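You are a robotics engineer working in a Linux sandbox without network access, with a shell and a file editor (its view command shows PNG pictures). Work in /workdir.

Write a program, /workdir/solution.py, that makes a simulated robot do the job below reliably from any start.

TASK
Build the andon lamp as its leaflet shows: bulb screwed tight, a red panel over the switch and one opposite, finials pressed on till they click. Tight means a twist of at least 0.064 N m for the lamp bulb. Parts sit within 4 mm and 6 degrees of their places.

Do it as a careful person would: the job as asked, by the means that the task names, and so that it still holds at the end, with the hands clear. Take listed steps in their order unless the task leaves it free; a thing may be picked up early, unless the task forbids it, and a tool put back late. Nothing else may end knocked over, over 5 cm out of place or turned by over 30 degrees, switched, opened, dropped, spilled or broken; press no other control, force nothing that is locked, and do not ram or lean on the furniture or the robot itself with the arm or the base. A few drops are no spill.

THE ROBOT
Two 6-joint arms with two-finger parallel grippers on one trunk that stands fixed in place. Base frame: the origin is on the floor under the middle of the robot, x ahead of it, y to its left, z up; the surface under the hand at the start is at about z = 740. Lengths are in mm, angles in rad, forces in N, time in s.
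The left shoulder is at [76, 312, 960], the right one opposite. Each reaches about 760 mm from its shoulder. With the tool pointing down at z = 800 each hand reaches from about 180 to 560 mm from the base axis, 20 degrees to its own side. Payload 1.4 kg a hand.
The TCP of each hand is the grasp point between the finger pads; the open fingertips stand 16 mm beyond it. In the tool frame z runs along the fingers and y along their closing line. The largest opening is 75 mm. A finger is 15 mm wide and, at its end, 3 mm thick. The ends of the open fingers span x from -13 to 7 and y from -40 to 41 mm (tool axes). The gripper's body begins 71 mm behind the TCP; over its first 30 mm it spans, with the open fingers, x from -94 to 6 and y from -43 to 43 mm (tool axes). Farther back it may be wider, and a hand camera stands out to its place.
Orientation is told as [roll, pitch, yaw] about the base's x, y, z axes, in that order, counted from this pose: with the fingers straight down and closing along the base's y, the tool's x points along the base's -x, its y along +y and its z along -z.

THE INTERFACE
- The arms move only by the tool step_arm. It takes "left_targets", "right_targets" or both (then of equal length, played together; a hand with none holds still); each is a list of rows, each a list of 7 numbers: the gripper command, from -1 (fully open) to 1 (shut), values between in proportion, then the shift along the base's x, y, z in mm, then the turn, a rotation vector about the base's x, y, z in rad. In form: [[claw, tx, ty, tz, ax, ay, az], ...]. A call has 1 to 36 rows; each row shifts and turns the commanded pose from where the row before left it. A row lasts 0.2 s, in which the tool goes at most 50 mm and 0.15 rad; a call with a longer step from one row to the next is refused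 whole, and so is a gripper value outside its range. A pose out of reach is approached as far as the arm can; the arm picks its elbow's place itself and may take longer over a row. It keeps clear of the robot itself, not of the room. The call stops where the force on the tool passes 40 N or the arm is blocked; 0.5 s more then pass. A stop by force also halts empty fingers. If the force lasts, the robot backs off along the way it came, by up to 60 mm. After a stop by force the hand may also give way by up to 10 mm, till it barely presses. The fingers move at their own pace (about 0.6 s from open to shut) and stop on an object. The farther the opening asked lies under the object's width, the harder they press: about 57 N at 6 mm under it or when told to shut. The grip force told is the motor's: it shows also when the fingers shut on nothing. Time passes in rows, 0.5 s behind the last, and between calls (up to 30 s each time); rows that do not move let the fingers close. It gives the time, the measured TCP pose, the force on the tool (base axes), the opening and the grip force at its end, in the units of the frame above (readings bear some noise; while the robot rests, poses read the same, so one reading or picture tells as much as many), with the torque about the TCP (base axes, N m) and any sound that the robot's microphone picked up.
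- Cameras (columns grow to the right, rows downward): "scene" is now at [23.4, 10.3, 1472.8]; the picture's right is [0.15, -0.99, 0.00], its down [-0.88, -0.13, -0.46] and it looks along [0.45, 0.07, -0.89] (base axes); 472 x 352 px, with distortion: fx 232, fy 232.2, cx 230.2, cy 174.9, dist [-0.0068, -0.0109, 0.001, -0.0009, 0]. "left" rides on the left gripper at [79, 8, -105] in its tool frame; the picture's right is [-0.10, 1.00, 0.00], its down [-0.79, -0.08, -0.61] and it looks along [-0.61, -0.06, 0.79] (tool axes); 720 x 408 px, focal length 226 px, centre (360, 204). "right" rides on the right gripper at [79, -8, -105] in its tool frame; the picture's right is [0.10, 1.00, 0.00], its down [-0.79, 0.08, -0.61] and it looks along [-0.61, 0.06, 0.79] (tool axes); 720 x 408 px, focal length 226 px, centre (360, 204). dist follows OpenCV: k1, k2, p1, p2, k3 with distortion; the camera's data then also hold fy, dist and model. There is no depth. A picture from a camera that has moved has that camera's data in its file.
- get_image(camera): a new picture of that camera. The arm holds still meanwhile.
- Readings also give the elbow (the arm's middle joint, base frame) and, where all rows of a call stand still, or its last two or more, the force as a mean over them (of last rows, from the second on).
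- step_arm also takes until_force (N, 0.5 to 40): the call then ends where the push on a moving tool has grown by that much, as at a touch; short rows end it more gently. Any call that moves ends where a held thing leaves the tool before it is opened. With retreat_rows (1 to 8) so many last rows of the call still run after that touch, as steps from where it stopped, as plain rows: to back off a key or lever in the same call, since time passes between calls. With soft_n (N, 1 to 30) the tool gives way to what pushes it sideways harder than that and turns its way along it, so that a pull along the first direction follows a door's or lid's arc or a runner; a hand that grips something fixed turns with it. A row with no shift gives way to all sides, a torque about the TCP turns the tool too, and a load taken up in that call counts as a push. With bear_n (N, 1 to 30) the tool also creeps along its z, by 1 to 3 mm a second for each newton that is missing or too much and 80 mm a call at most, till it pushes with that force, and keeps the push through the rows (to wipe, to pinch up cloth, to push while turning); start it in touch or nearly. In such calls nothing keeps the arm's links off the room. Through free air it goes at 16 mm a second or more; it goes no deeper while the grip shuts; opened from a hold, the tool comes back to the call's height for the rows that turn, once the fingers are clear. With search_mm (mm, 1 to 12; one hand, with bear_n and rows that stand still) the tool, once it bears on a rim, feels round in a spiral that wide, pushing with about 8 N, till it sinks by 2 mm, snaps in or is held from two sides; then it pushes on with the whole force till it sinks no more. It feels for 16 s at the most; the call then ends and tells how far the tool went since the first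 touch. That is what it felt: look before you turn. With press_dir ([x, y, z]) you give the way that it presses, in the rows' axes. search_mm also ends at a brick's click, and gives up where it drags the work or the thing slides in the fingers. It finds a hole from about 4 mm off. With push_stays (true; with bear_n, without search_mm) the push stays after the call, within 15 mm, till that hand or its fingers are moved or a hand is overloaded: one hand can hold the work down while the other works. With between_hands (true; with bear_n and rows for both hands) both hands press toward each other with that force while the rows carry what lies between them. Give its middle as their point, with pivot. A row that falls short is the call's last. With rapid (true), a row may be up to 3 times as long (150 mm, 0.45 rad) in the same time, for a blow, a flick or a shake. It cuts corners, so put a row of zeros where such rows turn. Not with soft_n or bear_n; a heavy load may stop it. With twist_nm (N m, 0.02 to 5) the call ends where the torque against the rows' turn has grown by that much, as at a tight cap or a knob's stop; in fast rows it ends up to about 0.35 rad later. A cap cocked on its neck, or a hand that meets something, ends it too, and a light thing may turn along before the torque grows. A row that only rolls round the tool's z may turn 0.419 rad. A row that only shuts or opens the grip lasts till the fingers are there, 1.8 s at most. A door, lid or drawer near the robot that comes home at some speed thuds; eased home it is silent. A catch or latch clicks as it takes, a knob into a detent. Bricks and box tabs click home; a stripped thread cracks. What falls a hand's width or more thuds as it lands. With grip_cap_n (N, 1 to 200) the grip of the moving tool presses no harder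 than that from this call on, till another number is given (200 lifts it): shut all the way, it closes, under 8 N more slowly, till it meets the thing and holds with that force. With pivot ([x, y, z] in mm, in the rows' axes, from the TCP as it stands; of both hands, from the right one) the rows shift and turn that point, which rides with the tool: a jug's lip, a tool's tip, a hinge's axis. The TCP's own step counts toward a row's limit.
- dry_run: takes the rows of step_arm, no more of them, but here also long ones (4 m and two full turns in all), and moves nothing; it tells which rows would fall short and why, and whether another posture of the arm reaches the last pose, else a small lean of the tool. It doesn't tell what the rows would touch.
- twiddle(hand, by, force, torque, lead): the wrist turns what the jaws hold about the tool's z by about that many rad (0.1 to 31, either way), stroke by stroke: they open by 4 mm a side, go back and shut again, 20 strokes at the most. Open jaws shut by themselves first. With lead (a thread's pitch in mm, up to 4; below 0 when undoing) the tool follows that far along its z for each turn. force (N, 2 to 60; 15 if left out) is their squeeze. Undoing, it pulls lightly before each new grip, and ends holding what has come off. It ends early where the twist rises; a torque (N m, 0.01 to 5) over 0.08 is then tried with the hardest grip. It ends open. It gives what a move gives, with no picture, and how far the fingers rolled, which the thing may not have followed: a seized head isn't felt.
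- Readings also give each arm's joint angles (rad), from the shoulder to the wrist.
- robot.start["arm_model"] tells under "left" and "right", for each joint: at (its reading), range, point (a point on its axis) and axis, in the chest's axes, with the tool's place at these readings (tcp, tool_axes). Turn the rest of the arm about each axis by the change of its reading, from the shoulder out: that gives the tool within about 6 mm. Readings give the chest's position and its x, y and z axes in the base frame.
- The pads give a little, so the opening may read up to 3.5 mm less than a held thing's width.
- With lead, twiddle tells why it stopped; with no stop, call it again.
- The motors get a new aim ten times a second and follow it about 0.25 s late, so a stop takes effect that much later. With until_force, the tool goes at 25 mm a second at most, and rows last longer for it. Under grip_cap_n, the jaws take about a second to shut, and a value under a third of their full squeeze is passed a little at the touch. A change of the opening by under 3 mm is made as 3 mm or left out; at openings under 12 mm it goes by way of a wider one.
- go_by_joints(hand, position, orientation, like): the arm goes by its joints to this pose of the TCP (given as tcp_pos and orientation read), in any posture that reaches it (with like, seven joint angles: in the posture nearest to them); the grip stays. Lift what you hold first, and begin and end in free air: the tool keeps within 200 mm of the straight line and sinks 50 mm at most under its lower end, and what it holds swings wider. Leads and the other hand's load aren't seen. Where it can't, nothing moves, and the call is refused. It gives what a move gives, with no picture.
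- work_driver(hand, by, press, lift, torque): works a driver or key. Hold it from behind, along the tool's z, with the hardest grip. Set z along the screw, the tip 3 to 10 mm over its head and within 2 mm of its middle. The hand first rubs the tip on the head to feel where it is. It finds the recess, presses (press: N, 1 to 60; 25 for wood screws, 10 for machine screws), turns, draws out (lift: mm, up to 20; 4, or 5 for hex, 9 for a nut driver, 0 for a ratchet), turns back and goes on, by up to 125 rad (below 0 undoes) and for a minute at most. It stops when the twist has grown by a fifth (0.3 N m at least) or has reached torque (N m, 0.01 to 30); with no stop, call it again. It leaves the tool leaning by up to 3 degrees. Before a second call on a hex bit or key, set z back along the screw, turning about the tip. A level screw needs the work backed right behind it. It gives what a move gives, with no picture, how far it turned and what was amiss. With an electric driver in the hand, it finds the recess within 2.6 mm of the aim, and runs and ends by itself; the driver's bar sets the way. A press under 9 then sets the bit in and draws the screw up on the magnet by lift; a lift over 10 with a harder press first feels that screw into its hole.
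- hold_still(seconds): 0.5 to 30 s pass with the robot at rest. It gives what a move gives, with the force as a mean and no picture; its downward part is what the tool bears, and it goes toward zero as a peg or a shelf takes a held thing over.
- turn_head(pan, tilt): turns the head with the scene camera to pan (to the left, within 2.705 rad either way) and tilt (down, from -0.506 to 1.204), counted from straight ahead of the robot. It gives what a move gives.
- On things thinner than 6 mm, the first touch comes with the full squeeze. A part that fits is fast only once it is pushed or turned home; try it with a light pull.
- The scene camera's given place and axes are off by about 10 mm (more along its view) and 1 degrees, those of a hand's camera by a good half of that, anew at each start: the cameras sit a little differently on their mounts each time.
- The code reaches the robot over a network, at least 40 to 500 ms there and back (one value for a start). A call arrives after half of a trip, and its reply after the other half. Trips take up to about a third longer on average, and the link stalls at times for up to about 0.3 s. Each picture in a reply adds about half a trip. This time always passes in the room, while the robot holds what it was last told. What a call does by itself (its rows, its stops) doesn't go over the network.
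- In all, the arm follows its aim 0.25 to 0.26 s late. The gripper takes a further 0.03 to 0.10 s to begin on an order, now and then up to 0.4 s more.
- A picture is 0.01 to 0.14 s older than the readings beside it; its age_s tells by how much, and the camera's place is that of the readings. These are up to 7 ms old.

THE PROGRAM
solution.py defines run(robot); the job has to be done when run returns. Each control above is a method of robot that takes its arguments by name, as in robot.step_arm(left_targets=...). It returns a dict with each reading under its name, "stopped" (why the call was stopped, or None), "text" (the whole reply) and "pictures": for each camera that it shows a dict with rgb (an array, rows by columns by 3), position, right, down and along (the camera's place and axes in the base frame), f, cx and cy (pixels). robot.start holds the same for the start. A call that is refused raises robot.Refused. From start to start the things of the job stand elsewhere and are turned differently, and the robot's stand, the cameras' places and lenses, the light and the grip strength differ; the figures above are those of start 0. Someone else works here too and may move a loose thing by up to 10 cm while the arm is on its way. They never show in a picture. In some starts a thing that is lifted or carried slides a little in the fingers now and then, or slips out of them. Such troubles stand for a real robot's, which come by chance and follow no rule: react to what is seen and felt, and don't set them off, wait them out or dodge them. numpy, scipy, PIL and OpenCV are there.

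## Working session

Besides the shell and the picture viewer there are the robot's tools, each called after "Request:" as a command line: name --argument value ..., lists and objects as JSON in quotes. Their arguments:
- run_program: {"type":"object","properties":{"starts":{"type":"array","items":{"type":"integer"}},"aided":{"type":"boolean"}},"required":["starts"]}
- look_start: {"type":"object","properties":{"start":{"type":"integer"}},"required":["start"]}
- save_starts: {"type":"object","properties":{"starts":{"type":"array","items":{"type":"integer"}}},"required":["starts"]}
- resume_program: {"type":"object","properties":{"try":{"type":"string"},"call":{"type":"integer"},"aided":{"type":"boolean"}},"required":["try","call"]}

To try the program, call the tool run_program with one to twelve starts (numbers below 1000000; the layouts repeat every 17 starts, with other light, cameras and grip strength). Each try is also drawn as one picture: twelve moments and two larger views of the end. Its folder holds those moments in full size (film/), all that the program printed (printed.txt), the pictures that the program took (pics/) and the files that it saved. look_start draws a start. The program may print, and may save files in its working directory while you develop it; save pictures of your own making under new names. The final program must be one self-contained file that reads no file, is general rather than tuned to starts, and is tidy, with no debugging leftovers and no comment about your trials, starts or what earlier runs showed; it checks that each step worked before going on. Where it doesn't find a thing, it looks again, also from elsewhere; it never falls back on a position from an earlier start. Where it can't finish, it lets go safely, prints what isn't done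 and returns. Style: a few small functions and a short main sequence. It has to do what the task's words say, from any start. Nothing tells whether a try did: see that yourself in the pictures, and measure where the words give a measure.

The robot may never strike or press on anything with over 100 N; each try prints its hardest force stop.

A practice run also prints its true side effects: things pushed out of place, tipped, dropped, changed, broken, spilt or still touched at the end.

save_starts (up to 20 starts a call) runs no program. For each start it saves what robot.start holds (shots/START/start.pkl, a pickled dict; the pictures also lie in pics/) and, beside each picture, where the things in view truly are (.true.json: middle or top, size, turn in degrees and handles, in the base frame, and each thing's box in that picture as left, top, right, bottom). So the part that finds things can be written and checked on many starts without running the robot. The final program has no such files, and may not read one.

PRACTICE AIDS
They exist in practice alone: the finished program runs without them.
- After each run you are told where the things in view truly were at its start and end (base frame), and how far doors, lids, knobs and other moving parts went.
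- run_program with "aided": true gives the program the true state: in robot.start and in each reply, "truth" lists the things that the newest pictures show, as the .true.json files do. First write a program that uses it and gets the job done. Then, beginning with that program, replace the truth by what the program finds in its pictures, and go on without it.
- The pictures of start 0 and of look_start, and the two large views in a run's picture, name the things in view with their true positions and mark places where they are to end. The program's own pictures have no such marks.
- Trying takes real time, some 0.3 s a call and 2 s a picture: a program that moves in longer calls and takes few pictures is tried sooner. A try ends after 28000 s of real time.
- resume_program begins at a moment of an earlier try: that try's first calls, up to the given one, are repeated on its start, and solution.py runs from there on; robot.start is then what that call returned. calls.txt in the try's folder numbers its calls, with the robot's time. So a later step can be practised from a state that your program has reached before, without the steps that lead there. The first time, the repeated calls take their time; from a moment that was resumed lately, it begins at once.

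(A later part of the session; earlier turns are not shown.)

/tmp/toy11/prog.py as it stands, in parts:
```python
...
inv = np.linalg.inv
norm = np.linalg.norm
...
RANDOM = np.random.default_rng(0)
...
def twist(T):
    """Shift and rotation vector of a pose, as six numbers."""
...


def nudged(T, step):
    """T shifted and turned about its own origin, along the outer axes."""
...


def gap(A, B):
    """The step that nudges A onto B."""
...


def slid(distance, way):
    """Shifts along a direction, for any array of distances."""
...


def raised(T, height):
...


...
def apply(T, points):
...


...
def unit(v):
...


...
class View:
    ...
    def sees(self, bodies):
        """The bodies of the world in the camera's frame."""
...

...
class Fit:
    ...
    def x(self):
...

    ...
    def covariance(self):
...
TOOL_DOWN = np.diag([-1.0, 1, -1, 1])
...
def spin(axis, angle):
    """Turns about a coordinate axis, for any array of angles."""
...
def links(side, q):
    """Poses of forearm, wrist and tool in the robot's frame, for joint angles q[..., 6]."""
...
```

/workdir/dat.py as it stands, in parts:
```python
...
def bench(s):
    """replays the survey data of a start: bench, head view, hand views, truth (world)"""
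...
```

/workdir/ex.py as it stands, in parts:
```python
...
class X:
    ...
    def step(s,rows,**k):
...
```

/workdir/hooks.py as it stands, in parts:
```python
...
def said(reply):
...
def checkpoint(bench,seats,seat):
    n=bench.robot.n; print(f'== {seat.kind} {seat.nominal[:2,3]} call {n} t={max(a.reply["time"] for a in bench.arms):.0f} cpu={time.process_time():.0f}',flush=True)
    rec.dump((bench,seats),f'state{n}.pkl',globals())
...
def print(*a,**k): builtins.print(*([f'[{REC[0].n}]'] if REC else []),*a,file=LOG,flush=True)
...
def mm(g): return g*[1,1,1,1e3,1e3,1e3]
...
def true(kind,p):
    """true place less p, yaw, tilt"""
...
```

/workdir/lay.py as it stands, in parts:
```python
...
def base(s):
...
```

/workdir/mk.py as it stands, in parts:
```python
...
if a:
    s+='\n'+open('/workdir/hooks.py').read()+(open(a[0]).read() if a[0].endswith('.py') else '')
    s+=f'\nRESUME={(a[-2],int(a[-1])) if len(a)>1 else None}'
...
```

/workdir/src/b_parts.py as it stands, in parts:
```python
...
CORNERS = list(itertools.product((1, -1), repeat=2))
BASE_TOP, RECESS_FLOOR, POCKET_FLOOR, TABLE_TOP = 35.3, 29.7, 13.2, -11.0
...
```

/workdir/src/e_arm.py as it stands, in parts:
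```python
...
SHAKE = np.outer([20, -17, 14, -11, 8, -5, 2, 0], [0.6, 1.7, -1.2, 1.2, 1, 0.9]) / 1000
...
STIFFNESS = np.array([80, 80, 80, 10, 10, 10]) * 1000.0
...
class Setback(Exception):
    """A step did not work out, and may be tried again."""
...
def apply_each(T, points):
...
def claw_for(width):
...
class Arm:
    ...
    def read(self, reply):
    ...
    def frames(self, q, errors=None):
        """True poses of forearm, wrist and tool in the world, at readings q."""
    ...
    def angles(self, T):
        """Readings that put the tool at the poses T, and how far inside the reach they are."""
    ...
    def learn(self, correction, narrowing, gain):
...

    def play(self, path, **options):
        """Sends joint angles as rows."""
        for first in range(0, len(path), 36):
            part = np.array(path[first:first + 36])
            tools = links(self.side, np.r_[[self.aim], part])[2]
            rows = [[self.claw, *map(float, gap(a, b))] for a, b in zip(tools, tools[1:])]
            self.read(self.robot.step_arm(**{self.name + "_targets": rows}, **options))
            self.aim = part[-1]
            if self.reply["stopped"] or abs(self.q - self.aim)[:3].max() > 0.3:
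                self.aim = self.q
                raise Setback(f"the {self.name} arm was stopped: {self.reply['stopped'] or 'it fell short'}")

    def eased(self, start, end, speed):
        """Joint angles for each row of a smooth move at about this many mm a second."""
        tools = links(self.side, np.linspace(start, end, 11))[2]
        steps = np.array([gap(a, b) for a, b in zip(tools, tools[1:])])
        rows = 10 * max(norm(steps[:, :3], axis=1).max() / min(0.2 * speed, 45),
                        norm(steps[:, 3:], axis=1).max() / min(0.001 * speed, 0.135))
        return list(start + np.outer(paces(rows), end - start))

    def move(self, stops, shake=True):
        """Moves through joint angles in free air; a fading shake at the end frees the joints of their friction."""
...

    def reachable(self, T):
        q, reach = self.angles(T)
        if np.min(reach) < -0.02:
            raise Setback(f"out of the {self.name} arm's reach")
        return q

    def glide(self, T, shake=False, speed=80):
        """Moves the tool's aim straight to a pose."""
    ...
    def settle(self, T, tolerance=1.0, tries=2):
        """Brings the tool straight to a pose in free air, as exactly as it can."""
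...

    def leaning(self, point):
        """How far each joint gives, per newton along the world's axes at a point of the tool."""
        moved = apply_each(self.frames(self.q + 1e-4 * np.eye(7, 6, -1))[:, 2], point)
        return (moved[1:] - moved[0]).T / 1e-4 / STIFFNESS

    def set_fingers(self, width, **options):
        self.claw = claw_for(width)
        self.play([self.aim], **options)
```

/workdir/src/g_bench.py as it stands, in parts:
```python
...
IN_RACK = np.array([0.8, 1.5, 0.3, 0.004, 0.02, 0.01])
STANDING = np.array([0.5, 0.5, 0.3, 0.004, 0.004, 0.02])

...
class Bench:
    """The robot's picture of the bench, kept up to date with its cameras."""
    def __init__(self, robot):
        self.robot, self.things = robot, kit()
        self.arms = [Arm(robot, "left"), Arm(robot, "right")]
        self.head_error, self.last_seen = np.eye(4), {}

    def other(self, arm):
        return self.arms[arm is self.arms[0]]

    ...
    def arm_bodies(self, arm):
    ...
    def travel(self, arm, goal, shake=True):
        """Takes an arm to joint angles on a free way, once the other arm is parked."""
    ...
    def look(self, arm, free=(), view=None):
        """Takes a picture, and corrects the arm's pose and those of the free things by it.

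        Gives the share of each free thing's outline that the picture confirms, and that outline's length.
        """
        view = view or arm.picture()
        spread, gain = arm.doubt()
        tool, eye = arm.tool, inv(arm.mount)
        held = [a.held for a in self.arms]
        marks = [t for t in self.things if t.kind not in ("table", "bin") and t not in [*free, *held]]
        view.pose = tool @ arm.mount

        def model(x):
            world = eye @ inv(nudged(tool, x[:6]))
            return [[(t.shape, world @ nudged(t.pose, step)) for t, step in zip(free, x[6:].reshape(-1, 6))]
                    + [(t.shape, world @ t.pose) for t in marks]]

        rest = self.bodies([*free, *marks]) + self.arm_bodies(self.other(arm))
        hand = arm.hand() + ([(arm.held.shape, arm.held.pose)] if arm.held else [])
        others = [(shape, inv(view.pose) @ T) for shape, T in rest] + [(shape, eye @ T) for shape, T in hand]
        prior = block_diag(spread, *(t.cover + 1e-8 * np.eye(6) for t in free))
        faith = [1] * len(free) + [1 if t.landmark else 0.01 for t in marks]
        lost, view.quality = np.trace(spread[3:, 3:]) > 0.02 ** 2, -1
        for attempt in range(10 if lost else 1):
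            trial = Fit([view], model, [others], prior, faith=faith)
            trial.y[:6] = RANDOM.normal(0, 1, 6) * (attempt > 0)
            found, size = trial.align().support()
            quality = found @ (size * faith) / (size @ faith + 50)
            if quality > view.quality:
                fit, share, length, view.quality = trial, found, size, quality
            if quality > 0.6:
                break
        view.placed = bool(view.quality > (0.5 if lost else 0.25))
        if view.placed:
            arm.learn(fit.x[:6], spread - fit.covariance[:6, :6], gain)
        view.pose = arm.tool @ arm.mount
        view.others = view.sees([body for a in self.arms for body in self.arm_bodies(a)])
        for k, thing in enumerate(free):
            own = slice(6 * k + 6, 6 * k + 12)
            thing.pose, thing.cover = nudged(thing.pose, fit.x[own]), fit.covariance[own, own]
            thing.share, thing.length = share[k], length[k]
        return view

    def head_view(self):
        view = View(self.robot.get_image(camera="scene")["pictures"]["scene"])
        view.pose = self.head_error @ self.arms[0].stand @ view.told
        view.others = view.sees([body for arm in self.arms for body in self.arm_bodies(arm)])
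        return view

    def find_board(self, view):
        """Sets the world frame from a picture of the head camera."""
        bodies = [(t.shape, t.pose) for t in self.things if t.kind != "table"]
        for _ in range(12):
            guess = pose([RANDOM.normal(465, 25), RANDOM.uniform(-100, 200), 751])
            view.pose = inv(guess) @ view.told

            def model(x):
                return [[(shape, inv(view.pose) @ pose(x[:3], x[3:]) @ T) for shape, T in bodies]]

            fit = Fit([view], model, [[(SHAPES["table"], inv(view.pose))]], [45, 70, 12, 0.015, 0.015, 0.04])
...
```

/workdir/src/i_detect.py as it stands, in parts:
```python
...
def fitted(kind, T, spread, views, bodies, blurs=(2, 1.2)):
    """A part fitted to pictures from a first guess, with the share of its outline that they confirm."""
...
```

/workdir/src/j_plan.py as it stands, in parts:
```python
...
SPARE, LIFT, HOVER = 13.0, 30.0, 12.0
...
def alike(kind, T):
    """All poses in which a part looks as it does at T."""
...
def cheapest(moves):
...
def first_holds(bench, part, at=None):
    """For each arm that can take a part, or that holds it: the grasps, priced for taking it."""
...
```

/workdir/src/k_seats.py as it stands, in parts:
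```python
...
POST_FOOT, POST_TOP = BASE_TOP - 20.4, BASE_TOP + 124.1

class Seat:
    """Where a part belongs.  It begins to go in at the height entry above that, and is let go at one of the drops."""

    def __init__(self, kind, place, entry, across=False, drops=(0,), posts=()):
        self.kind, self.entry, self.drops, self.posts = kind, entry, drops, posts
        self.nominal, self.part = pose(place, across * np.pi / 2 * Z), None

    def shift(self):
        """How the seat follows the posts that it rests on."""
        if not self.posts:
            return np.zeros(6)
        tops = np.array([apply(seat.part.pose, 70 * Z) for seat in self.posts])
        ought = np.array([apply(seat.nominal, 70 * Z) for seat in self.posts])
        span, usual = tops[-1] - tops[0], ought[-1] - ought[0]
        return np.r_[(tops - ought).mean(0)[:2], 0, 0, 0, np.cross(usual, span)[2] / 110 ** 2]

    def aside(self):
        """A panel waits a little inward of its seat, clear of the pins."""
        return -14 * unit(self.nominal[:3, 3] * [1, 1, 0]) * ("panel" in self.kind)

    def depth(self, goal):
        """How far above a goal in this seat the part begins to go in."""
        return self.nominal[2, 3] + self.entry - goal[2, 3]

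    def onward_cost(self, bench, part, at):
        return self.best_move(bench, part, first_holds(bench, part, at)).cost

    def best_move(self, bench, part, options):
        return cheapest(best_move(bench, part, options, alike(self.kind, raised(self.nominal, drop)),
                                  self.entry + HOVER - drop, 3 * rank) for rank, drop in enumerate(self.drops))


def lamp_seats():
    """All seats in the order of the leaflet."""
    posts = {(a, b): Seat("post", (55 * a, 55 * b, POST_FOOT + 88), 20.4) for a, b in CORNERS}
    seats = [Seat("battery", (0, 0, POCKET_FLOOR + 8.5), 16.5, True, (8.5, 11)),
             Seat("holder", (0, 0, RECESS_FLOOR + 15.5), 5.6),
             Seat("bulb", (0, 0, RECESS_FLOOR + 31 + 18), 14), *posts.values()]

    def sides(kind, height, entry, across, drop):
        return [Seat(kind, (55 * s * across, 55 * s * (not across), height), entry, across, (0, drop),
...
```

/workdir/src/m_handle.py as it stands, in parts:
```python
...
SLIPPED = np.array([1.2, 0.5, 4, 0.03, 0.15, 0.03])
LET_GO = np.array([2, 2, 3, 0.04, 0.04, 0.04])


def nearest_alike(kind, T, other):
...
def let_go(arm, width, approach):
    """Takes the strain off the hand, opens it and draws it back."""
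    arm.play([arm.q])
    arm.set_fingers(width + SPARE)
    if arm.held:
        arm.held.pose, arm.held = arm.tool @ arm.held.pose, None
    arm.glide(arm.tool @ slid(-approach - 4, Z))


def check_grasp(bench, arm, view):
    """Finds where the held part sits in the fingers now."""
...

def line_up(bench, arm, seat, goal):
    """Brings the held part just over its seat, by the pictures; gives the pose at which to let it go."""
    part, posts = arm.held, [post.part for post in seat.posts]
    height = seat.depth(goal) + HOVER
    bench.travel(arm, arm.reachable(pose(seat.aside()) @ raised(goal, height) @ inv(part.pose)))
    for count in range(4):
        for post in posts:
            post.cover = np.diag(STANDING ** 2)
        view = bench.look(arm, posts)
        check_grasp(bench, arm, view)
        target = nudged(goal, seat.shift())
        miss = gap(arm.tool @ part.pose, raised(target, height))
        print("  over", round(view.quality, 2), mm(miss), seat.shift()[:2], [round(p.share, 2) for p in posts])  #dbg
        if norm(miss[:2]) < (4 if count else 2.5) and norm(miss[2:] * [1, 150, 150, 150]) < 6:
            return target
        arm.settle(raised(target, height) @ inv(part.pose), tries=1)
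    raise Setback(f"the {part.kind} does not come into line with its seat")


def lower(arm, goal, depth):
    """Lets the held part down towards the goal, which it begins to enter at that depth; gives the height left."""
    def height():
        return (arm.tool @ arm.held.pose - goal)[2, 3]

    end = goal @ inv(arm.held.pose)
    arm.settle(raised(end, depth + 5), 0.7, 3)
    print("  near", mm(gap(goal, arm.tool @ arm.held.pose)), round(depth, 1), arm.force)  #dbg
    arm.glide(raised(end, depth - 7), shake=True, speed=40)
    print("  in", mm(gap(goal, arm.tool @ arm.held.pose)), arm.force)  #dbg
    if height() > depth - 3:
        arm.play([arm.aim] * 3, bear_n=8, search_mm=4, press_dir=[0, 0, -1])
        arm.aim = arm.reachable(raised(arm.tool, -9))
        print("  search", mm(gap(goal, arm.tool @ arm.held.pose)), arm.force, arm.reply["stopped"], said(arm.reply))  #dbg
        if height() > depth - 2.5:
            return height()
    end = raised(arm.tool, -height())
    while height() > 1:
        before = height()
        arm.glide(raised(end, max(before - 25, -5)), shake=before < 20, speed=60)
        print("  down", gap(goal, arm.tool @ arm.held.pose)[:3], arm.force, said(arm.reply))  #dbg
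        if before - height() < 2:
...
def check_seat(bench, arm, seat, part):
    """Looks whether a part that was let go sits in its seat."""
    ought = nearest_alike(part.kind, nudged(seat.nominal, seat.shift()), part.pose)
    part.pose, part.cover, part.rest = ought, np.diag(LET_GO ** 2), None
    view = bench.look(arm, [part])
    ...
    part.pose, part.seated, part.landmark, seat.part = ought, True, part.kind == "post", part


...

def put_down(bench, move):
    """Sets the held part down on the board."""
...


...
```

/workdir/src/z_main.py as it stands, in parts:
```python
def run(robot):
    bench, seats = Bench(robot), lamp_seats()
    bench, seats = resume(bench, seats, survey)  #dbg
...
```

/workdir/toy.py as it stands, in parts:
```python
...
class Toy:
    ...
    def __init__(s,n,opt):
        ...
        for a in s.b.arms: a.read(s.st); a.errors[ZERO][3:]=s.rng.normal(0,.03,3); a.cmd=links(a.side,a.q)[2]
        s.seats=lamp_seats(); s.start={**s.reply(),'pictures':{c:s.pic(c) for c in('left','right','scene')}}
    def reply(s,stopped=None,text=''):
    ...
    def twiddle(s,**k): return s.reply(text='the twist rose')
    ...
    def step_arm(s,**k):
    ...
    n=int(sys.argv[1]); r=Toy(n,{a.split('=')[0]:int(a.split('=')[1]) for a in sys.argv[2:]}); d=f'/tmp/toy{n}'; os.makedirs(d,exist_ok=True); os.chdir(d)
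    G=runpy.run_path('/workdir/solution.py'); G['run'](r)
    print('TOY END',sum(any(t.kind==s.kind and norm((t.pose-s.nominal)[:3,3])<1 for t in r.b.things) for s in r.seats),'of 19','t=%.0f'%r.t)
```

View /workdir/v/a.png

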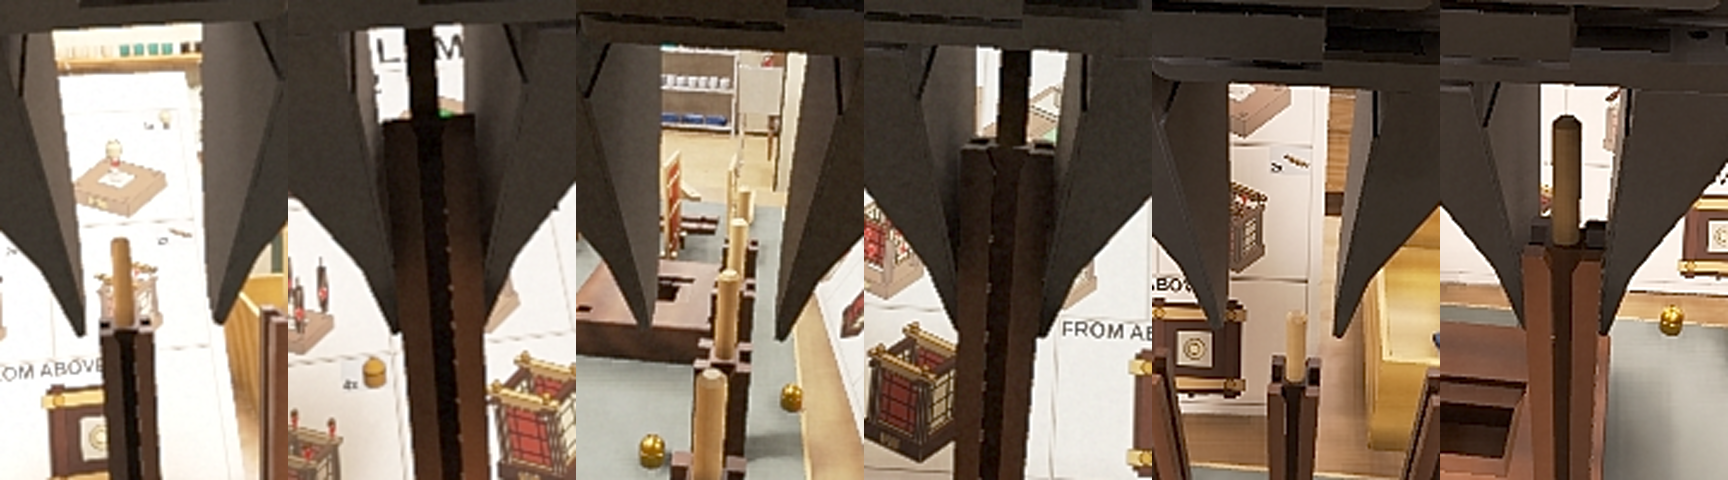

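```bash
cd /workdir && python - <<'E'
def sub(f,a,b):
    s=open(f).read(); assert a in s,(f,a); open(f,'w').write(s.replace(a,b))
def between(f,a,b,new):
    s=open(f).read(); i=s.index(a); j=s.index(b,i) if b else len(s); open(f,'w').write(s[:i]+new+s[j:])
# arm
between('src/e_arm.py','    def leaning(','    def set_fingers(','''    def feel(self, T, point, steps):
        """Works the tool through small steps about the pose T, with the joints trembling against their friction.

        Each step tells its number of rows, and the shift, the turn about the point and the push at the point
        that are reached by then.  The aim leads the soft joints by as much as they give under that push.
        """
        moved = apply_each(self.frames(self.q + 1e-4 * np.eye(7, 6, -1))[:, 2], apply(inv(T), point))
        give = (moved[1:] - moved[0]).T / 1e-4 / STIFFNESS
        ends = np.cumsum([step[0] for step in steps])
        rows = np.arange(1, ends[-1] + 1)
        values = np.array([np.interp(rows, ends, column) for column in np.array([np.r_[s[1:]] for s in steps]).T]).T
        q = self.reachable(np.array([pose(point + v[:3], v[3:6]) @ pose(-point) @ T for v in values]), -0.12)
        tremble = np.outer((-1) ** rows * np.minimum(1, (ends[-1] - rows) / 4), 0.7 * SHAKE[0])
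        self.play(q + values[:, 6:] @ give + tremble)

''')
sub('src/e_arm.py','''    def reachable(self, T):
        q, reach = self.angles(T)
        if np.min(reach) < -0.02:''','''    def reachable(self, T, margin=-0.04):
        q, reach = self.angles(T)
        if np.min(reach) < margin:''')
sub('src/e_arm.py','''            tools = links(self.side, np.r_[[self.aim], part])[2]
            rows = [[self.claw, *map(float, gap(a, b))] for a, b in zip(tools, tools[1:])]
            self.read(self.robot.step_arm(**{self.name + "_targets": rows}, **options))
            self.aim = part[-1]
''','''            rows = [[self.claw, *map(float, step)] for step in self.steps(np.r_[[self.aim], part])]
            self.read(self.robot.step_arm(**{self.name + "_targets": rows}, **options))
            self.aim = part[-1]
''')
sub('src/e_arm.py','''    def play(self, path, **options):
        """Sends joint angles as rows."""
''','''    def steps(self, path):
        tools = links(self.side, np.array(path))[2]
        return np.array([gap(a, b) for a, b in zip(tools, tools[1:])])

    def play(self, path, **options):
        """Sends joint angles as rows."""
        steps, stops = self.steps([self.aim, *path]), [self.aim, *path]
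        counts = np.maximum(norm(steps[:, :3], axis=1) / 48, norm(steps[:, 3:], axis=1) / 0.14).astype(int) + 1
        path = [q for a, b, n in zip(stops, stops[1:], counts) for q in np.linspace(a, b, n + 1)[1:]]
''')
sub('src/e_arm.py','''        tools = links(self.side, np.linspace(start, end, 11))[2]
        steps = np.array([gap(a, b) for a, b in zip(tools, tools[1:])])
''','''        steps = self.steps(np.linspace(start, end, 11))
''')
# bench: the lamp may slide
sub('src/g_bench.py','''        self.head_error, self.last_seen = np.eye(4), {}
''','''        self.head_error, self.last_seen = np.eye(4), {}
        self.base = next(thing for thing in self.things if thing.kind == "base")
        self.base.seated, self.lamp_cover = True, np.diag(NUDGED ** 2) / 25
''')
sub('src/g_bench.py','''STANDING = np.array''','''NUDGED = np.array([2.0, 2.0, 0.015])
STANDING = np.array''')
sub('src/g_bench.py','''            return [[(t.shape, world @ nudged(t.pose, step)) for t, step in zip(free, x[6:].reshape(-1, 6))]
                    + [(t.shape, world @ t.pose) for t in marks]]
''','''            lamp = world @ self.lamp_slide(x[6:9])
            poses = [nudged(t.pose, step) for t, step in zip(free, x[9:].reshape(-1, 6))] + [t.pose for t in marks]
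            return [[(t.shape, (lamp if t.seated else world) @ T) for t, T in zip([*free, *marks], poses)]]
''')
sub('src/g_bench.py','''block_diag(spread, *(t.cover''','''block_diag(spread, self.lamp_cover, *(t.cover''')
between('src/g_bench.py','''        if view.placed:
            arm.learn''','    def head_view','''        for k, thing in enumerate(free):
            own = slice(6 * k + 9, 6 * k + 15)
            thing.pose, thing.cover = nudged(thing.pose, fit.x[own]), fit.covariance[own, own]
            thing.share, thing.length = share[k], length[k]
        if view.placed:
            arm.learn(fit.x[:6], spread - fit.covariance[:6, :6], gain)
            self.move_lamp(self.lamp_slide(fit.x[6:9]))
            self.lamp_cover = fit.covariance[6:9, 6:9] + np.diag(NUDGED ** 2) / 400
        view.pose = arm.tool @ arm.mount
        view.others = view.sees([body for a in self.arms for body in self.arm_bodies(a)])
        return view

    def lamp_slide(self, step):
        """The motion of the lamp when it slides and turns on the board."""
        return self.base.pose @ pose([*step[:2], 0], step[2] * Z) @ inv(self.base.pose)

    def move_lamp(self, motion):
        for thing in self.things:
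            if thing.seated:
                thing.pose = motion @ thing.pose

''')
sub('src/g_bench.py','''corrects the arm's pose and those of the free things by it.

        Gives the share of each free thing's outline that the picture confirms, and that outline's length.
        """''','''corrects the poses of the arm, the lamp and the free things by it."""''')
between('src/k_seats.py','class Seat:',None,'''class Seat:
    """Where a part belongs on the base.

    The part begins to go in at the height entry above that place, and is let go at one of the drops.
    A part with no lead-in goes in corner first: slopes tell how it leans for that, along x and y.
    """

    def __init__(self, base, kind, place, entry, across=False, drops=(0,), posts=(), slopes=(0, 0)):
        self.base, self.kind, self.entry, self.drops, self.posts = base, kind, entry, drops, posts
        self.local, self.slopes, self.part = pose(place, across * np.pi / 2 * Z), np.array([*slopes, 0]), None

    @property
    def pose(self):
        """The seat follows the base, and the posts that it rests on."""
        T = self.base.pose @ self.local
        if not self.posts:
            return T
        tops = np.array([apply(seat.part.pose, 70 * Z) for seat in self.posts])
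        ought = np.array([apply(seat.pose, 70 * Z) for seat in self.posts])
        span, usual = tops[-1] - tops[0], ought[-1] - ought[0]
        return nudged(T, np.r_[(tops - ought).mean(0)[:2], 0, 0, 0, np.cross(usual, span)[2] / 110 ** 2])

    def aside(self):
        """A panel waits a little inward of its seat, clear of the pins."""
        return -14 * unit((self.pose - self.base.pose)[:3, 3] * [1, 1, 0]) * ("panel" in self.kind)

    def onward_cost(self, bench, part, at):
        return self.best_move(bench, part, first_holds(bench, part, at)).cost

    def best_move(self, bench, part, options):
        return cheapest(best_move(bench, part, options, alike(self.kind, raised(self.pose, drop)),
                                  self.entry + HOVER - drop, 3 * rank) for rank, drop in enumerate(self.drops))


def lamp_seats(base):
    """All seats in the order of the leaflet."""
    seat = functools.partial(Seat, base)
    posts = {(a, b): seat("post", (55 * a, 55 * b, POST_FOOT + 88), 20.4, slopes=(0.07, 0.07)) for a, b in CORNERS}
    seats = [seat("battery", (0, 0, POCKET_FLOOR + 8.1), 16.5, True, (7, 10), slopes=(0.045, 0.03)),
             seat("holder", (0, 0, RECESS_FLOOR + 15.5), 5.6, slopes=(0.028, 0.028)),
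             seat("bulb", (0, 0, RECESS_FLOOR + 31 + 18), 14), *posts.values()]

    def sides(kind, height, entry, across, drop):
        return [seat(kind, (55 * s * across, 55 * s * (not across), height), entry, across, (0, drop),
                     [posts[(s, t) if across else (t, s)] for t in (1, -1)]) for s in (1, -1)]

    seats += sides("red panel", BASE_TOP + 62, 124.1, True, 20) + sides("cream panel", BASE_TOP + 62, 124.1, False, 20)
    seats += sides("plain rail", POST_TOP + 5.5, 31.5, False, 18) + sides("lipped rail", POST_TOP + 11, 20.5, True, 13)
    return seats + [seat("finial", (55 * a, 55 * b, POST_TOP + 22 + 9.1), 9.5, posts=[post])
                    for (a, b), post in posts.items()]
''')
between('src/m_handle.py','def line_up(','def put_down(','''def line_up(bench, arm, seat, goal):
    """Brings the held part just over its seat, by the pictures; gives the pose in which it is seated."""
    part, posts = arm.held, [post.part for post in seat.posts]
    height = seat.entry + HOVER
    target = nearest_alike(part.kind, seat.pose, goal)
    bench.travel(arm, arm.reachable(pose(seat.aside()) @ raised(target, height) @ inv(part.pose)))
    for count in range(4):
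        for post in posts:
            post.cover = WOBBLY
        view = bench.look(arm, posts)
        check_grasp(bench, arm, view)
        target = nearest_alike(part.kind, seat.pose, goal)
        miss = gap(arm.tool @ part.pose, raised(target, height))
        print("  over", round(view.quality, 2), mm(miss), "lamp", mm(twist(bench.base.pose))[[0, 1, 5]], "seat", (seat.pose - bench.base.pose @ seat.local)[:2, 3], [round(float(p.share), 2) for p in posts], true(part.kind, (arm.tool @ part.pose)[:3, 3]))  #dbg
        if norm(miss[:2]) < 6 and norm(miss[2:] * [1, 150, 150, 150]) < 8:
            return target
        arm.settle(raised(target, height) @ inv(part.pose), tries=1)
    raise Setback(f"the {part.kind} does not come into line with its seat")


def height_over(arm, target):
    return (arm.tool @ arm.held.pose - target)[2, 3]


def foot_of(part, T):
    return apply(T, part.shape.points[:, 2].min() * Z)


def enter(arm, seat, target):
    """Feels the held part into the mouth of its seat; tells whether it went in."""
    mouth, none = raised(target, seat.entry), np.zeros(3)
    tool, foot = mouth @ inv(arm.held.pose), foot_of(arm.held, mouth)
    leads = np.array([(a, b, 0) for a, b in CORNERS]) * (seat.slopes > 0)
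    axes = seat.base.pose[:3, :3].T
    leans = np.cross(Z, (leads * seat.slopes) @ axes)
    reach = arm.angles(np.array([pose(foot, lean) @ pose(-foot) @ tool for lean in leans]))[1]
    pick = (reach.clip(None, 0.08) + RANDOM.uniform(0, 0.04, 4)).argmax()
    lead, lean = leads[pick] @ axes, leans[pick]
    back = -lead * (3.8 if seat.kind == "post" else 2.6)
    arm.settle(pose(foot + back + 6 * Z, lean) @ pose(-foot) @ tool, 1.5)
    print("  near", mm(gap(pose(foot + back + 6 * Z, lean) @ pose(-foot) @ tool, arm.tool)), lead)  #dbg
    steps = [(0, back + 6 * Z, lean, none), (4, back - Z, lean, none), (3, back - Z, lean, -3 * Z)]
    if lead.any():
        steps += [(10, lead - Z, lean, lead - 3 * Z), (6, -2 * Z, none, 0.5 * lead - 3 * Z)]
    arm.feel(tool, foot, steps + [(8, -4 * Z, none, -3 * Z)])
    print("  in", mm(gap(mouth, arm.tool @ arm.held.pose)), arm.force)  #dbg
    return height_over(arm, mouth) < -3.5


def slide_down(arm, target, drop):
    """Lets the held part down its seat till it is this high above it, or sinks no more."""
    tool, foot, none = target @ inv(arm.held.pose), foot_of(arm.held, target), np.zeros(3)
    push = 2
    while push < 9 and height_over(arm, target) > drop + 0.5:
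        before = height_over(arm, target)
        end = max(before - 45, drop - 2)
        arm.feel(tool, foot, [(0, before * Z, none, -push * Z), (6 + int(before - end) // 4, end * Z, none, -push * Z)])
        print("  down", mm(gap(target, arm.tool @ arm.held.pose)), push, arm.force, said(arm.reply))  #dbg
        push += 3 * (height_over(arm, target) > end + 3) + 4 * (height_over(arm, target) > before - 1)


def back_out(arm, seat, target):
    """Lifts the held part straight out of its seat."""
    height, none = height_over(arm, target), np.zeros(3)
    top = max(height, seat.entry + HOVER)
    arm.play([arm.q])
    arm.feel(raised(arm.tool, -height), foot_of(arm.held, target),
             [(0, height * Z, none, none), (6 + int(top - height) // 5, top * Z, none, none)])


def check_seat(bench, arm, seat, part):
    """Looks whether a part that was let go sits in its seat."""
    ought, left = nearest_alike(part.kind, seat.pose, part.pose), part.pose
    part.pose, part.rest = ought, None
    view = bench.look(arm)
    ought, bodies = nearest_alike(part.kind, seat.pose, part.pose), bench.bodies([part])
    home = fitted(part.kind, ought, HOME, [view], bodies, (1.2,))
    amiss = fitted(part.kind, left, LET_GO, [view], bodies, (5, 3, 2, 1.2))
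    print("  check", round(view.quality, 2), round(home.share, 2), round(home.length), mm(gap(ought, home.pose)), round(amiss.share, 2), round(amiss.length), mm(gap(ought, amiss.pose)), true(part.kind, ought[:3, 3]))  #dbg
    part.pose, part.seated, part.landmark, seat.part = ought, True, part.kind == "post", part


def press_home(arm, target):
    tool, foot, none = target @ inv(arm.held.pose), foot_of(arm.held, target), np.zeros(3)
    for push in range(6, 42, 4):
        height = height_over(arm, target)
        arm.feel(tool, foot, [(0, height * Z, none, -(push - 4) * Z), (5, height * Z, none, -push * Z)])
        print("  press", push, mm(gap(target, arm.tool @ arm.held.pose)), arm.force, arm.width, said(arm.reply))  #dbg
        if "click" in arm.reply["text"] or height_over(arm, target) < -3:
            return


def screw_bulb(bench, arm, part):
    tool = pose(part.pose[:3, 3] + 18 * Z) @ spin(2, np.linspace(-np.pi, np.pi, 37)) @ TOOL_DOWN
    arm = max(bench.arms, key=lambda a: a.angles(tool)[1].max())
    tool = tool[arm.angles(slid(45, Z) @ tool)[1].argmax()]
    arm.claw = claw_for(32 + SPARE)
    bench.travel(arm, arm.reachable(raised(tool, 45)))
    bench.look(arm)
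    arm.settle(raised(tool, 45))
    arm.settle(tool)
    for _ in range(3):
        arm.read(bench.robot.twiddle(hand=arm.name, by=12, force=10, torque=0.08, lead=2))
        print("  twiddle", mm(gap(tool, arm.tool)), arm.width, arm.reply["stopped"], said(arm.reply))  #dbg
        bench.look(arm)  #dbg
        print(true("bulb", part.pose[:3, 3]))  #dbg
    arm.aim = arm.q
    arm.glide(raised(arm.tool, 45))
    part.cover = np.diag(LET_GO ** 2)
    bench.look(arm, [part])
    print("  bulb", part.share, part.pose[:3, 3], true("bulb", part.pose[:3, 3]))  #dbg


def put_in(bench, seat, move):
    """Sets the held part into its seat."""
    arm, part = move.arm, move.arm.held
    drop = (move.goal - seat.pose)[2, 3]
    target = line_up(bench, arm, seat, move.goal)
    bench.lamp_cover = bench.lamp_cover + np.diag(NUDGED ** 2)
    try:
        if enter(arm, seat, target) or seat.kind == "finial":
            press_home(arm, target) if seat.kind == "finial" else slide_down(arm, target, drop)
        if height_over(arm, target) > min(drop + 8 * (drop > 0 or seat.kind == "bulb") + 2.5, seat.entry - 3):
            raise Setback(f"the {part.kind} does not go in")
    except Setback:
        back_out(arm, seat, target)
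        raise
    let_go(arm, move.hold["width"], move.hold["approach"])
    check_seat(bench, arm, seat, part)
    if seat.kind == "bulb":
        try:  #dbg
            screw_bulb(bench, arm, part)
        except Setback as why:  #dbg
            print(why)  #dbg


''')
sub('src/m_handle.py','''LET_GO = np.array([2, 2, 3, 0.04, 0.04, 0.04])
''','''LET_GO = np.array([3, 3, 5, 0.12, 0.12, 0.05])
HOME = np.array([0.4, 0.4, 0.5, 0.005, 0.005, 0.01])
ROCKING = np.array([[0, 68, 0], [-68, 0, 0], 0 * Z, X, Y, 0 * Z]) * 0.008
WOBBLY = ROCKING @ ROCKING.T + np.diag(STANDING ** 2) / 2
''')
sub('src/m_handle.py','''    arm.play([arm.q])
    arm.set_fingers''','''    arm.play([(arm.aim + arm.q) / 2, arm.q])
    arm.set_fingers''')
sub('src/z_main.py','bench, seats = Bench(robot), lamp_seats()','bench = Bench(robot)\n    seats = lamp_seats(bench.base)')
sub('hooks.py','seat.nominal[:2,3]','seat.local[:2,3]')
for f in('toy.py','t16.py'):
    s=open(f).read().replace('lamp_seats()','lamp_seats(s.b.base)' if f=='toy.py' else 'lamp_seats(b.base)').replace('.nominal','.local'); open(f,'w').write(s)
E
cat t16.py; python mk.py - && timeout 500 python toy.py 15 | tail -30; grep -E "Error|setback|Trace" /tmp/toy15/log.txt
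```

```text
from dat import *
def fake(s):
    st=pickle.load(open(f'shots/{s}/start.pkl','rb')); b=Bench(types.SimpleNamespace(start=st)); v=View(st['pictures']['scene']); O=pose(-lay.base(s))
    for a in b.arms: a.stand=O; a.q=a.aim=PARKED
    if not b.find_board(v): v.pose=O@v.told
    for a in b.arms: a.stand=O
    b.find_leaflet(v)
    for t in lay.things(s):
        k=NAMES[t['name']]
        if k=='post' or 'panel' in k: continue
        T=pose(np.array(t['centre'])-lay.base(s),np.radians(t['yaw'])*Z)
        if t['tilt']>60: T=T@pose(turn=np.radians(t['tilt'])*(X if 'rail' in k else Y))
        else: T=raised(T,max(0,-FLOOR.clearance(SHAPES[k],T[None],4)[0]))
        b.things.append(Thing(k,T))
    return b
if __name__=='__main__':
  for s in map(int,sys.argv[1:]):
    b=fake(s); o=''; t0=time.time()
    for seat in lamp_seats(b.base)[:-3]:
        parts=[t for t in b.things if t.kind==seat.kind and not t.seated]
        opts=[first_holds(b,p) for p in parts[:2]]
        pl,p=min([(seat.best_move(b,p,op),p) for p,op in zip(parts,opts)],key=lambda a:a[0].cost)
        if np.isfinite(pl.cost):
            g=pl.hold['tool']; tl=lambda T:round(np.degrees(np.arccos(-(T@g)[2,2].clip(-1,1))))
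            if pl.cost>8 or len(sys.argv)<3: o+=f' {p.kind[:3]}:{pl.arm.name[0]}{pl.cost:.0f}({tl(p.pose)},{tl(pl.goal)})'
        else: o+=f" {p.kind[:3].upper()}:--{''.join(a.name[0] for op in opts for a,_ in op)}"
        p.pose=seat.local; p.seated=True; seat.part=p
    print(s,lay.base(s)[:2],'%.0fs'%(time.time()-t0),o,flush=True)
1901 lines
   TOY put down battery [-5.7  1.6  8.1] fell 17
   TOY hand overlaps by -2.8
   TOY put down holder [-3.3  3.3 15. ] fell 23
   TOY put down bulb [-8.8 -7.1 16.2] fell 56
   TOY put down post [46.3 57.7  9.2] fell 81
   TOY put down post [ 43.3 -63.2   9.2] fell 92
   TOY put down post [-62.9  42.8   9.2] fell 92
   TOY put down post [-58.8 -58.    9.2] fell 85
TOY END 0 of 19 t=318
[137]   setback: no free way for the arm
[137]   setback: no free way for the arm
[137]   setback: no free way for the arm
[137]   setback: no free way for the arm
[137]   setback: no free way for the arm
[137]   setback: no free way for the arm
```

```bash
cd /workdir && sed -i "s/G\['run'\](r)/G['STIFFNESS'][:]*=1e6; G['run'](r)/" toy.py && timeout 560 python toy.py 15 | tail -30; grep -E "Error|setback|Trace" /tmp/toy15/log.txt
```

```text
   TOY seated battery [0. 0. 8.]
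   TOY seated holder [ 0.  0. -2.]
   TOY seated bulb [ 0.2  0.  -2.1]
   TOY seated post [ 0.1 -0.  -2. ]
   TOY seated post [-0. -0. -2.]
   TOY seated post [-0.  -0.1 -2. ]
   TOY seated post [-0.1 -0.  -1.9]
TOY END 7 of 19 t=332
[142]   setback: no free way for the arm
[142]   setback: no free way for the arm
[142]   setback: no free way for the arm
[142]   setback: no free way for the arm
[142]   setback: no free way for the arm
[142]   setback: no free way for the arm
```

Request:
run_program --starts '[15,32,11]' --aided true

```text
start 15: the program ran to its end; ended at 406 s after 120 calls; force stops 0; side effects: an holder is still touched; picture: runs/015_start15/film.png
truly, at the start (base frame, mm): battery pack middle [337.0, -113.0, 759.0], turned -64.0 degrees; bulb holder middle [242.0, -82.0, 766.0], turned -60.0 degrees; lamp post middle [515.0, -70.0, 839.0], turned -90.0 degrees; red lamp panel middle [283.0, 270.0, 813.0], turned -90.0 degrees; plain rail middle [390.0, 375.0, 756.0], turned 0.0 degrees; lamp post middle [515.0, -130.0, 839.0], turned -90.0 degrees; cream lamp panel middle [353.0, 270.0, 813.0], turned -90.0 degrees; plain rail middle [390.0, 420.0, 756.0], turned 0.0 degrees; lamp post middle [515.0, -190.0, 839.0], turned -90.0 degrees; red lamp panel middle [423.0, 270.0, 813.0], turned -90.0 degrees; lipped rail middle [509.0, 482.0, 762.0], turned 89.0 degrees; lamp post middle [515.0, -250.0, 839.0], turned -90.0 degrees; cream lamp panel middle [493.0, 270.0, 813.0], turned -90.0 degrees; lipped rail middle [388.0, 608.0, 751.0], turned -66.0 degrees; lamp bulb middle [255.0, -203.0, 767.0], turned -61.0 degrees; brass finial middle [265.0, 106.0, 760.0], turned 139.0 degrees
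truly, at the end (base frame, mm): bulb holder middle [437.0, 96.0, 806.0], turned -90.0 degrees; lamp post middle [515.0, -70.0, 839.0], turned -90.0 degrees; red lamp panel middle [283.0, 270.0, 813.0], turned -90.0 degrees; lamp post middle [515.0, -130.0, 839.0], turned -90.0 degrees; cream lamp panel middle [353.0, 270.0, 813.0], turned -90.0 degrees; lamp post middle [515.0, -190.0, 839.0], turned -90.0 degrees; red lamp panel middle [423.0, 270.0, 813.0], turned -90.0 degrees; lamp post middle [515.0, -250.0, 839.0], turned -90.0 degrees; cream lamp panel middle [493.0, 270.0, 813.0], turned -90.0 degrees; lipped rail middle [388.0, 608.0, 751.0], turned -66.0 degrees; lamp bulb middle [258.0, -204.0, 767.0], turned -9.0 degrees; brass finial middle [265.0, 106.0, 760.0], turned 139.0 degrees; brass finial middle [469.0, -85.0, 760.0], turned 89.0 degrees; brass finial middle [559.0, -14.0, 760.0], turned 49.0 degrees; brass finial middle [553.0, -340.0, 760.0], turned 178.0 degrees; lamp plinth middle [437.0, 100.0, 769.0], turned -90.0 degrees

start 32: the program ran to its end; ended at 935 s after 283 calls; force stops 0; side effects: an panel2 is still touched; picture: runs/015_start32/film.png
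truly, at the start (base frame, mm): battery pack middle [337.0, -113.0, 759.0], turned -64.0 degrees; bulb holder middle [242.0, -82.0, 766.0], turned -60.0 degrees; lamp post middle [515.0, -70.0, 839.0], turned -90.0 degrees; red lamp panel middle [283.0, 270.0, 813.0], turned -90.0 degrees; plain rail middle [390.0, 375.0, 756.0], turned 0.0 degrees; lamp post middle [515.0, -130.0, 839.0], turned -90.0 degrees; cream lamp panel middle [353.0, 270.0, 813.0], turned -90.0 degrees; plain rail middle [390.0, 420.0, 756.0], turned 0.0 degrees; lamp post middle [515.0, -190.0, 839.0], turned -90.0 degrees; red lamp panel middle [423.0, 270.0, 813.0], turned -90.0 degrees; lipped rail middle [509.0, 482.0, 762.0], turned 89.0 degrees; lamp post middle [515.0, -250.0, 839.0], turned -90.0 degrees; cream lamp panel middle [493.0, 270.0, 813.0], turned -90.0 degrees; lipped rail middle [388.0, 608.0, 751.0], turned -66.0 degrees; lamp bulb middle [256.0, -203.0, 767.0], turned -60.0 degrees; brass finial middle [265.0, 106.0, 760.0], turned 139.0 degrees
truly, at the end (base frame, mm): bulb holder middle [242.0, -82.0, 766.0], turned -60.0 degrees; lamp post middle [471.0, 177.0, 855.0], turned -89.0 degrees; red lamp panel middle [361.0, 120.0, 849.0], turned -89.0 degrees; plain rail middle [390.0, 375.0, 756.0], turned 0.0 degrees; lamp post middle [361.0, 175.0, 855.0], turned 0.0 degrees; cream lamp panel middle [443.0, 156.0, 988.0], turned 0.0 degrees; plain rail middle [390.0, 420.0, 756.0], turned 0.0 degrees; lamp post middle [472.0, 67.0, 855.0], turned -179.0 degrees; red lamp panel middle [471.0, 122.0, 849.0], turned -89.0 degrees; lipped rail middle [509.0, 482.0, 762.0], turned 89.0 degrees; lamp post middle [362.0, 66.0, 855.0], turned -89.0 degrees; cream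 lamp panel middle [493.0, 270.0, 813.0], turned -90.0 degrees; lipped rail middle [388.0, 609.0, 751.0], turned -66.0 degrees; lamp bulb middle [413.0, 125.0, 795.0], turned 44.0 degrees; brass finial middle [265.0, 106.0, 760.0], turned 139.0 degrees; brass finial middle [469.0, -85.0, 760.0], turned 89.0 degrees

start 11: the program ran to its end; ended at 1085 s after 320 calls; force stops 0; side effects: an panel2 is still touched; picture: runs/015_start11/film.png
truly, at the start (base frame, mm): battery pack middle [271.0, -151.0, 759.0], turned 92.0 degrees; bulb holder middle [405.0, -161.0, 766.0], turned -37.0 degrees; lamp post middle [515.0, -120.0, 839.0], turned -90.0 degrees; red lamp panel middle [283.0, 220.0, 813.0], turned -90.0 degrees; plain rail middle [390.0, 325.0, 756.0], turned 0.0 degrees; lamp post middle [515.0, -180.0, 839.0], turned -90.0 degrees; cream lamp panel middle [353.0, 220.0, 813.0], turned -90.0 degrees; plain rail middle [461.0, 563.0, 745.0], turned -18.0 degrees; lamp post middle [515.0, -240.0, 839.0], turned -90.0 degrees; red lamp panel middle [423.0, 220.0, 813.0], turned -90.0 degrees; lipped rail middle [360.0, 380.0, 762.0], turned 174.0 degrees; lamp post middle [515.0, -300.0, 839.0], turned -90.0 degrees; cream lamp panel middle [493.0, 220.0, 813.0], turned -90.0 degrees; lipped rail middle [390.0, 460.0, 762.0], turned 0.0 degrees; lamp bulb middle [459.0, -338.0, 767.0], turned 66.0 degrees; brass finial middle [263.0, 38.0, 760.0], turned -116.0 degrees
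truly, at the end (base frame, mm): lamp post middle [466.0, 135.0, 855.0], turned -89.0 degrees; red lamp panel middle [357.0, 78.0, 849.0], turned -90.0 degrees; plain rail middle [390.0, 325.0, 756.0], turned 0.0 degrees; lamp post middle [467.0, 25.0, 855.0], turned -89.0 degrees; cream lamp panel middle [450.0, 108.0, 984.0], turned -1.0 degrees; plain rail middle [461.0, 563.0, 745.0], turned -18.0 degrees; lamp post middle [356.0, 133.0, 855.0], turned -89.0 degrees; red lamp panel middle [467.0, 80.0, 849.0], turned -89.0 degrees; lipped rail middle [360.0, 380.0, 762.0], turned 174.0 degrees; lamp post middle [357.0, 23.0, 855.0], turned -89.0 degrees; cream lamp panel middle [493.0, 220.0, 813.0], turned -90.0 degrees; lipped rail middle [390.0, 460.0, 762.0], turned 0.0 degrees; lamp bulb middle [411.0, 79.0, 829.0], turned -29.0 degrees; brass finial middle [263.0, 38.0, 760.0], turned -116.0 degrees; brass finial middle [250.0, 178.0, 760.0], turned 62.0 degrees; brass finial middle [209.0, 49.0, 748.0], turned -33.0 degrees
```

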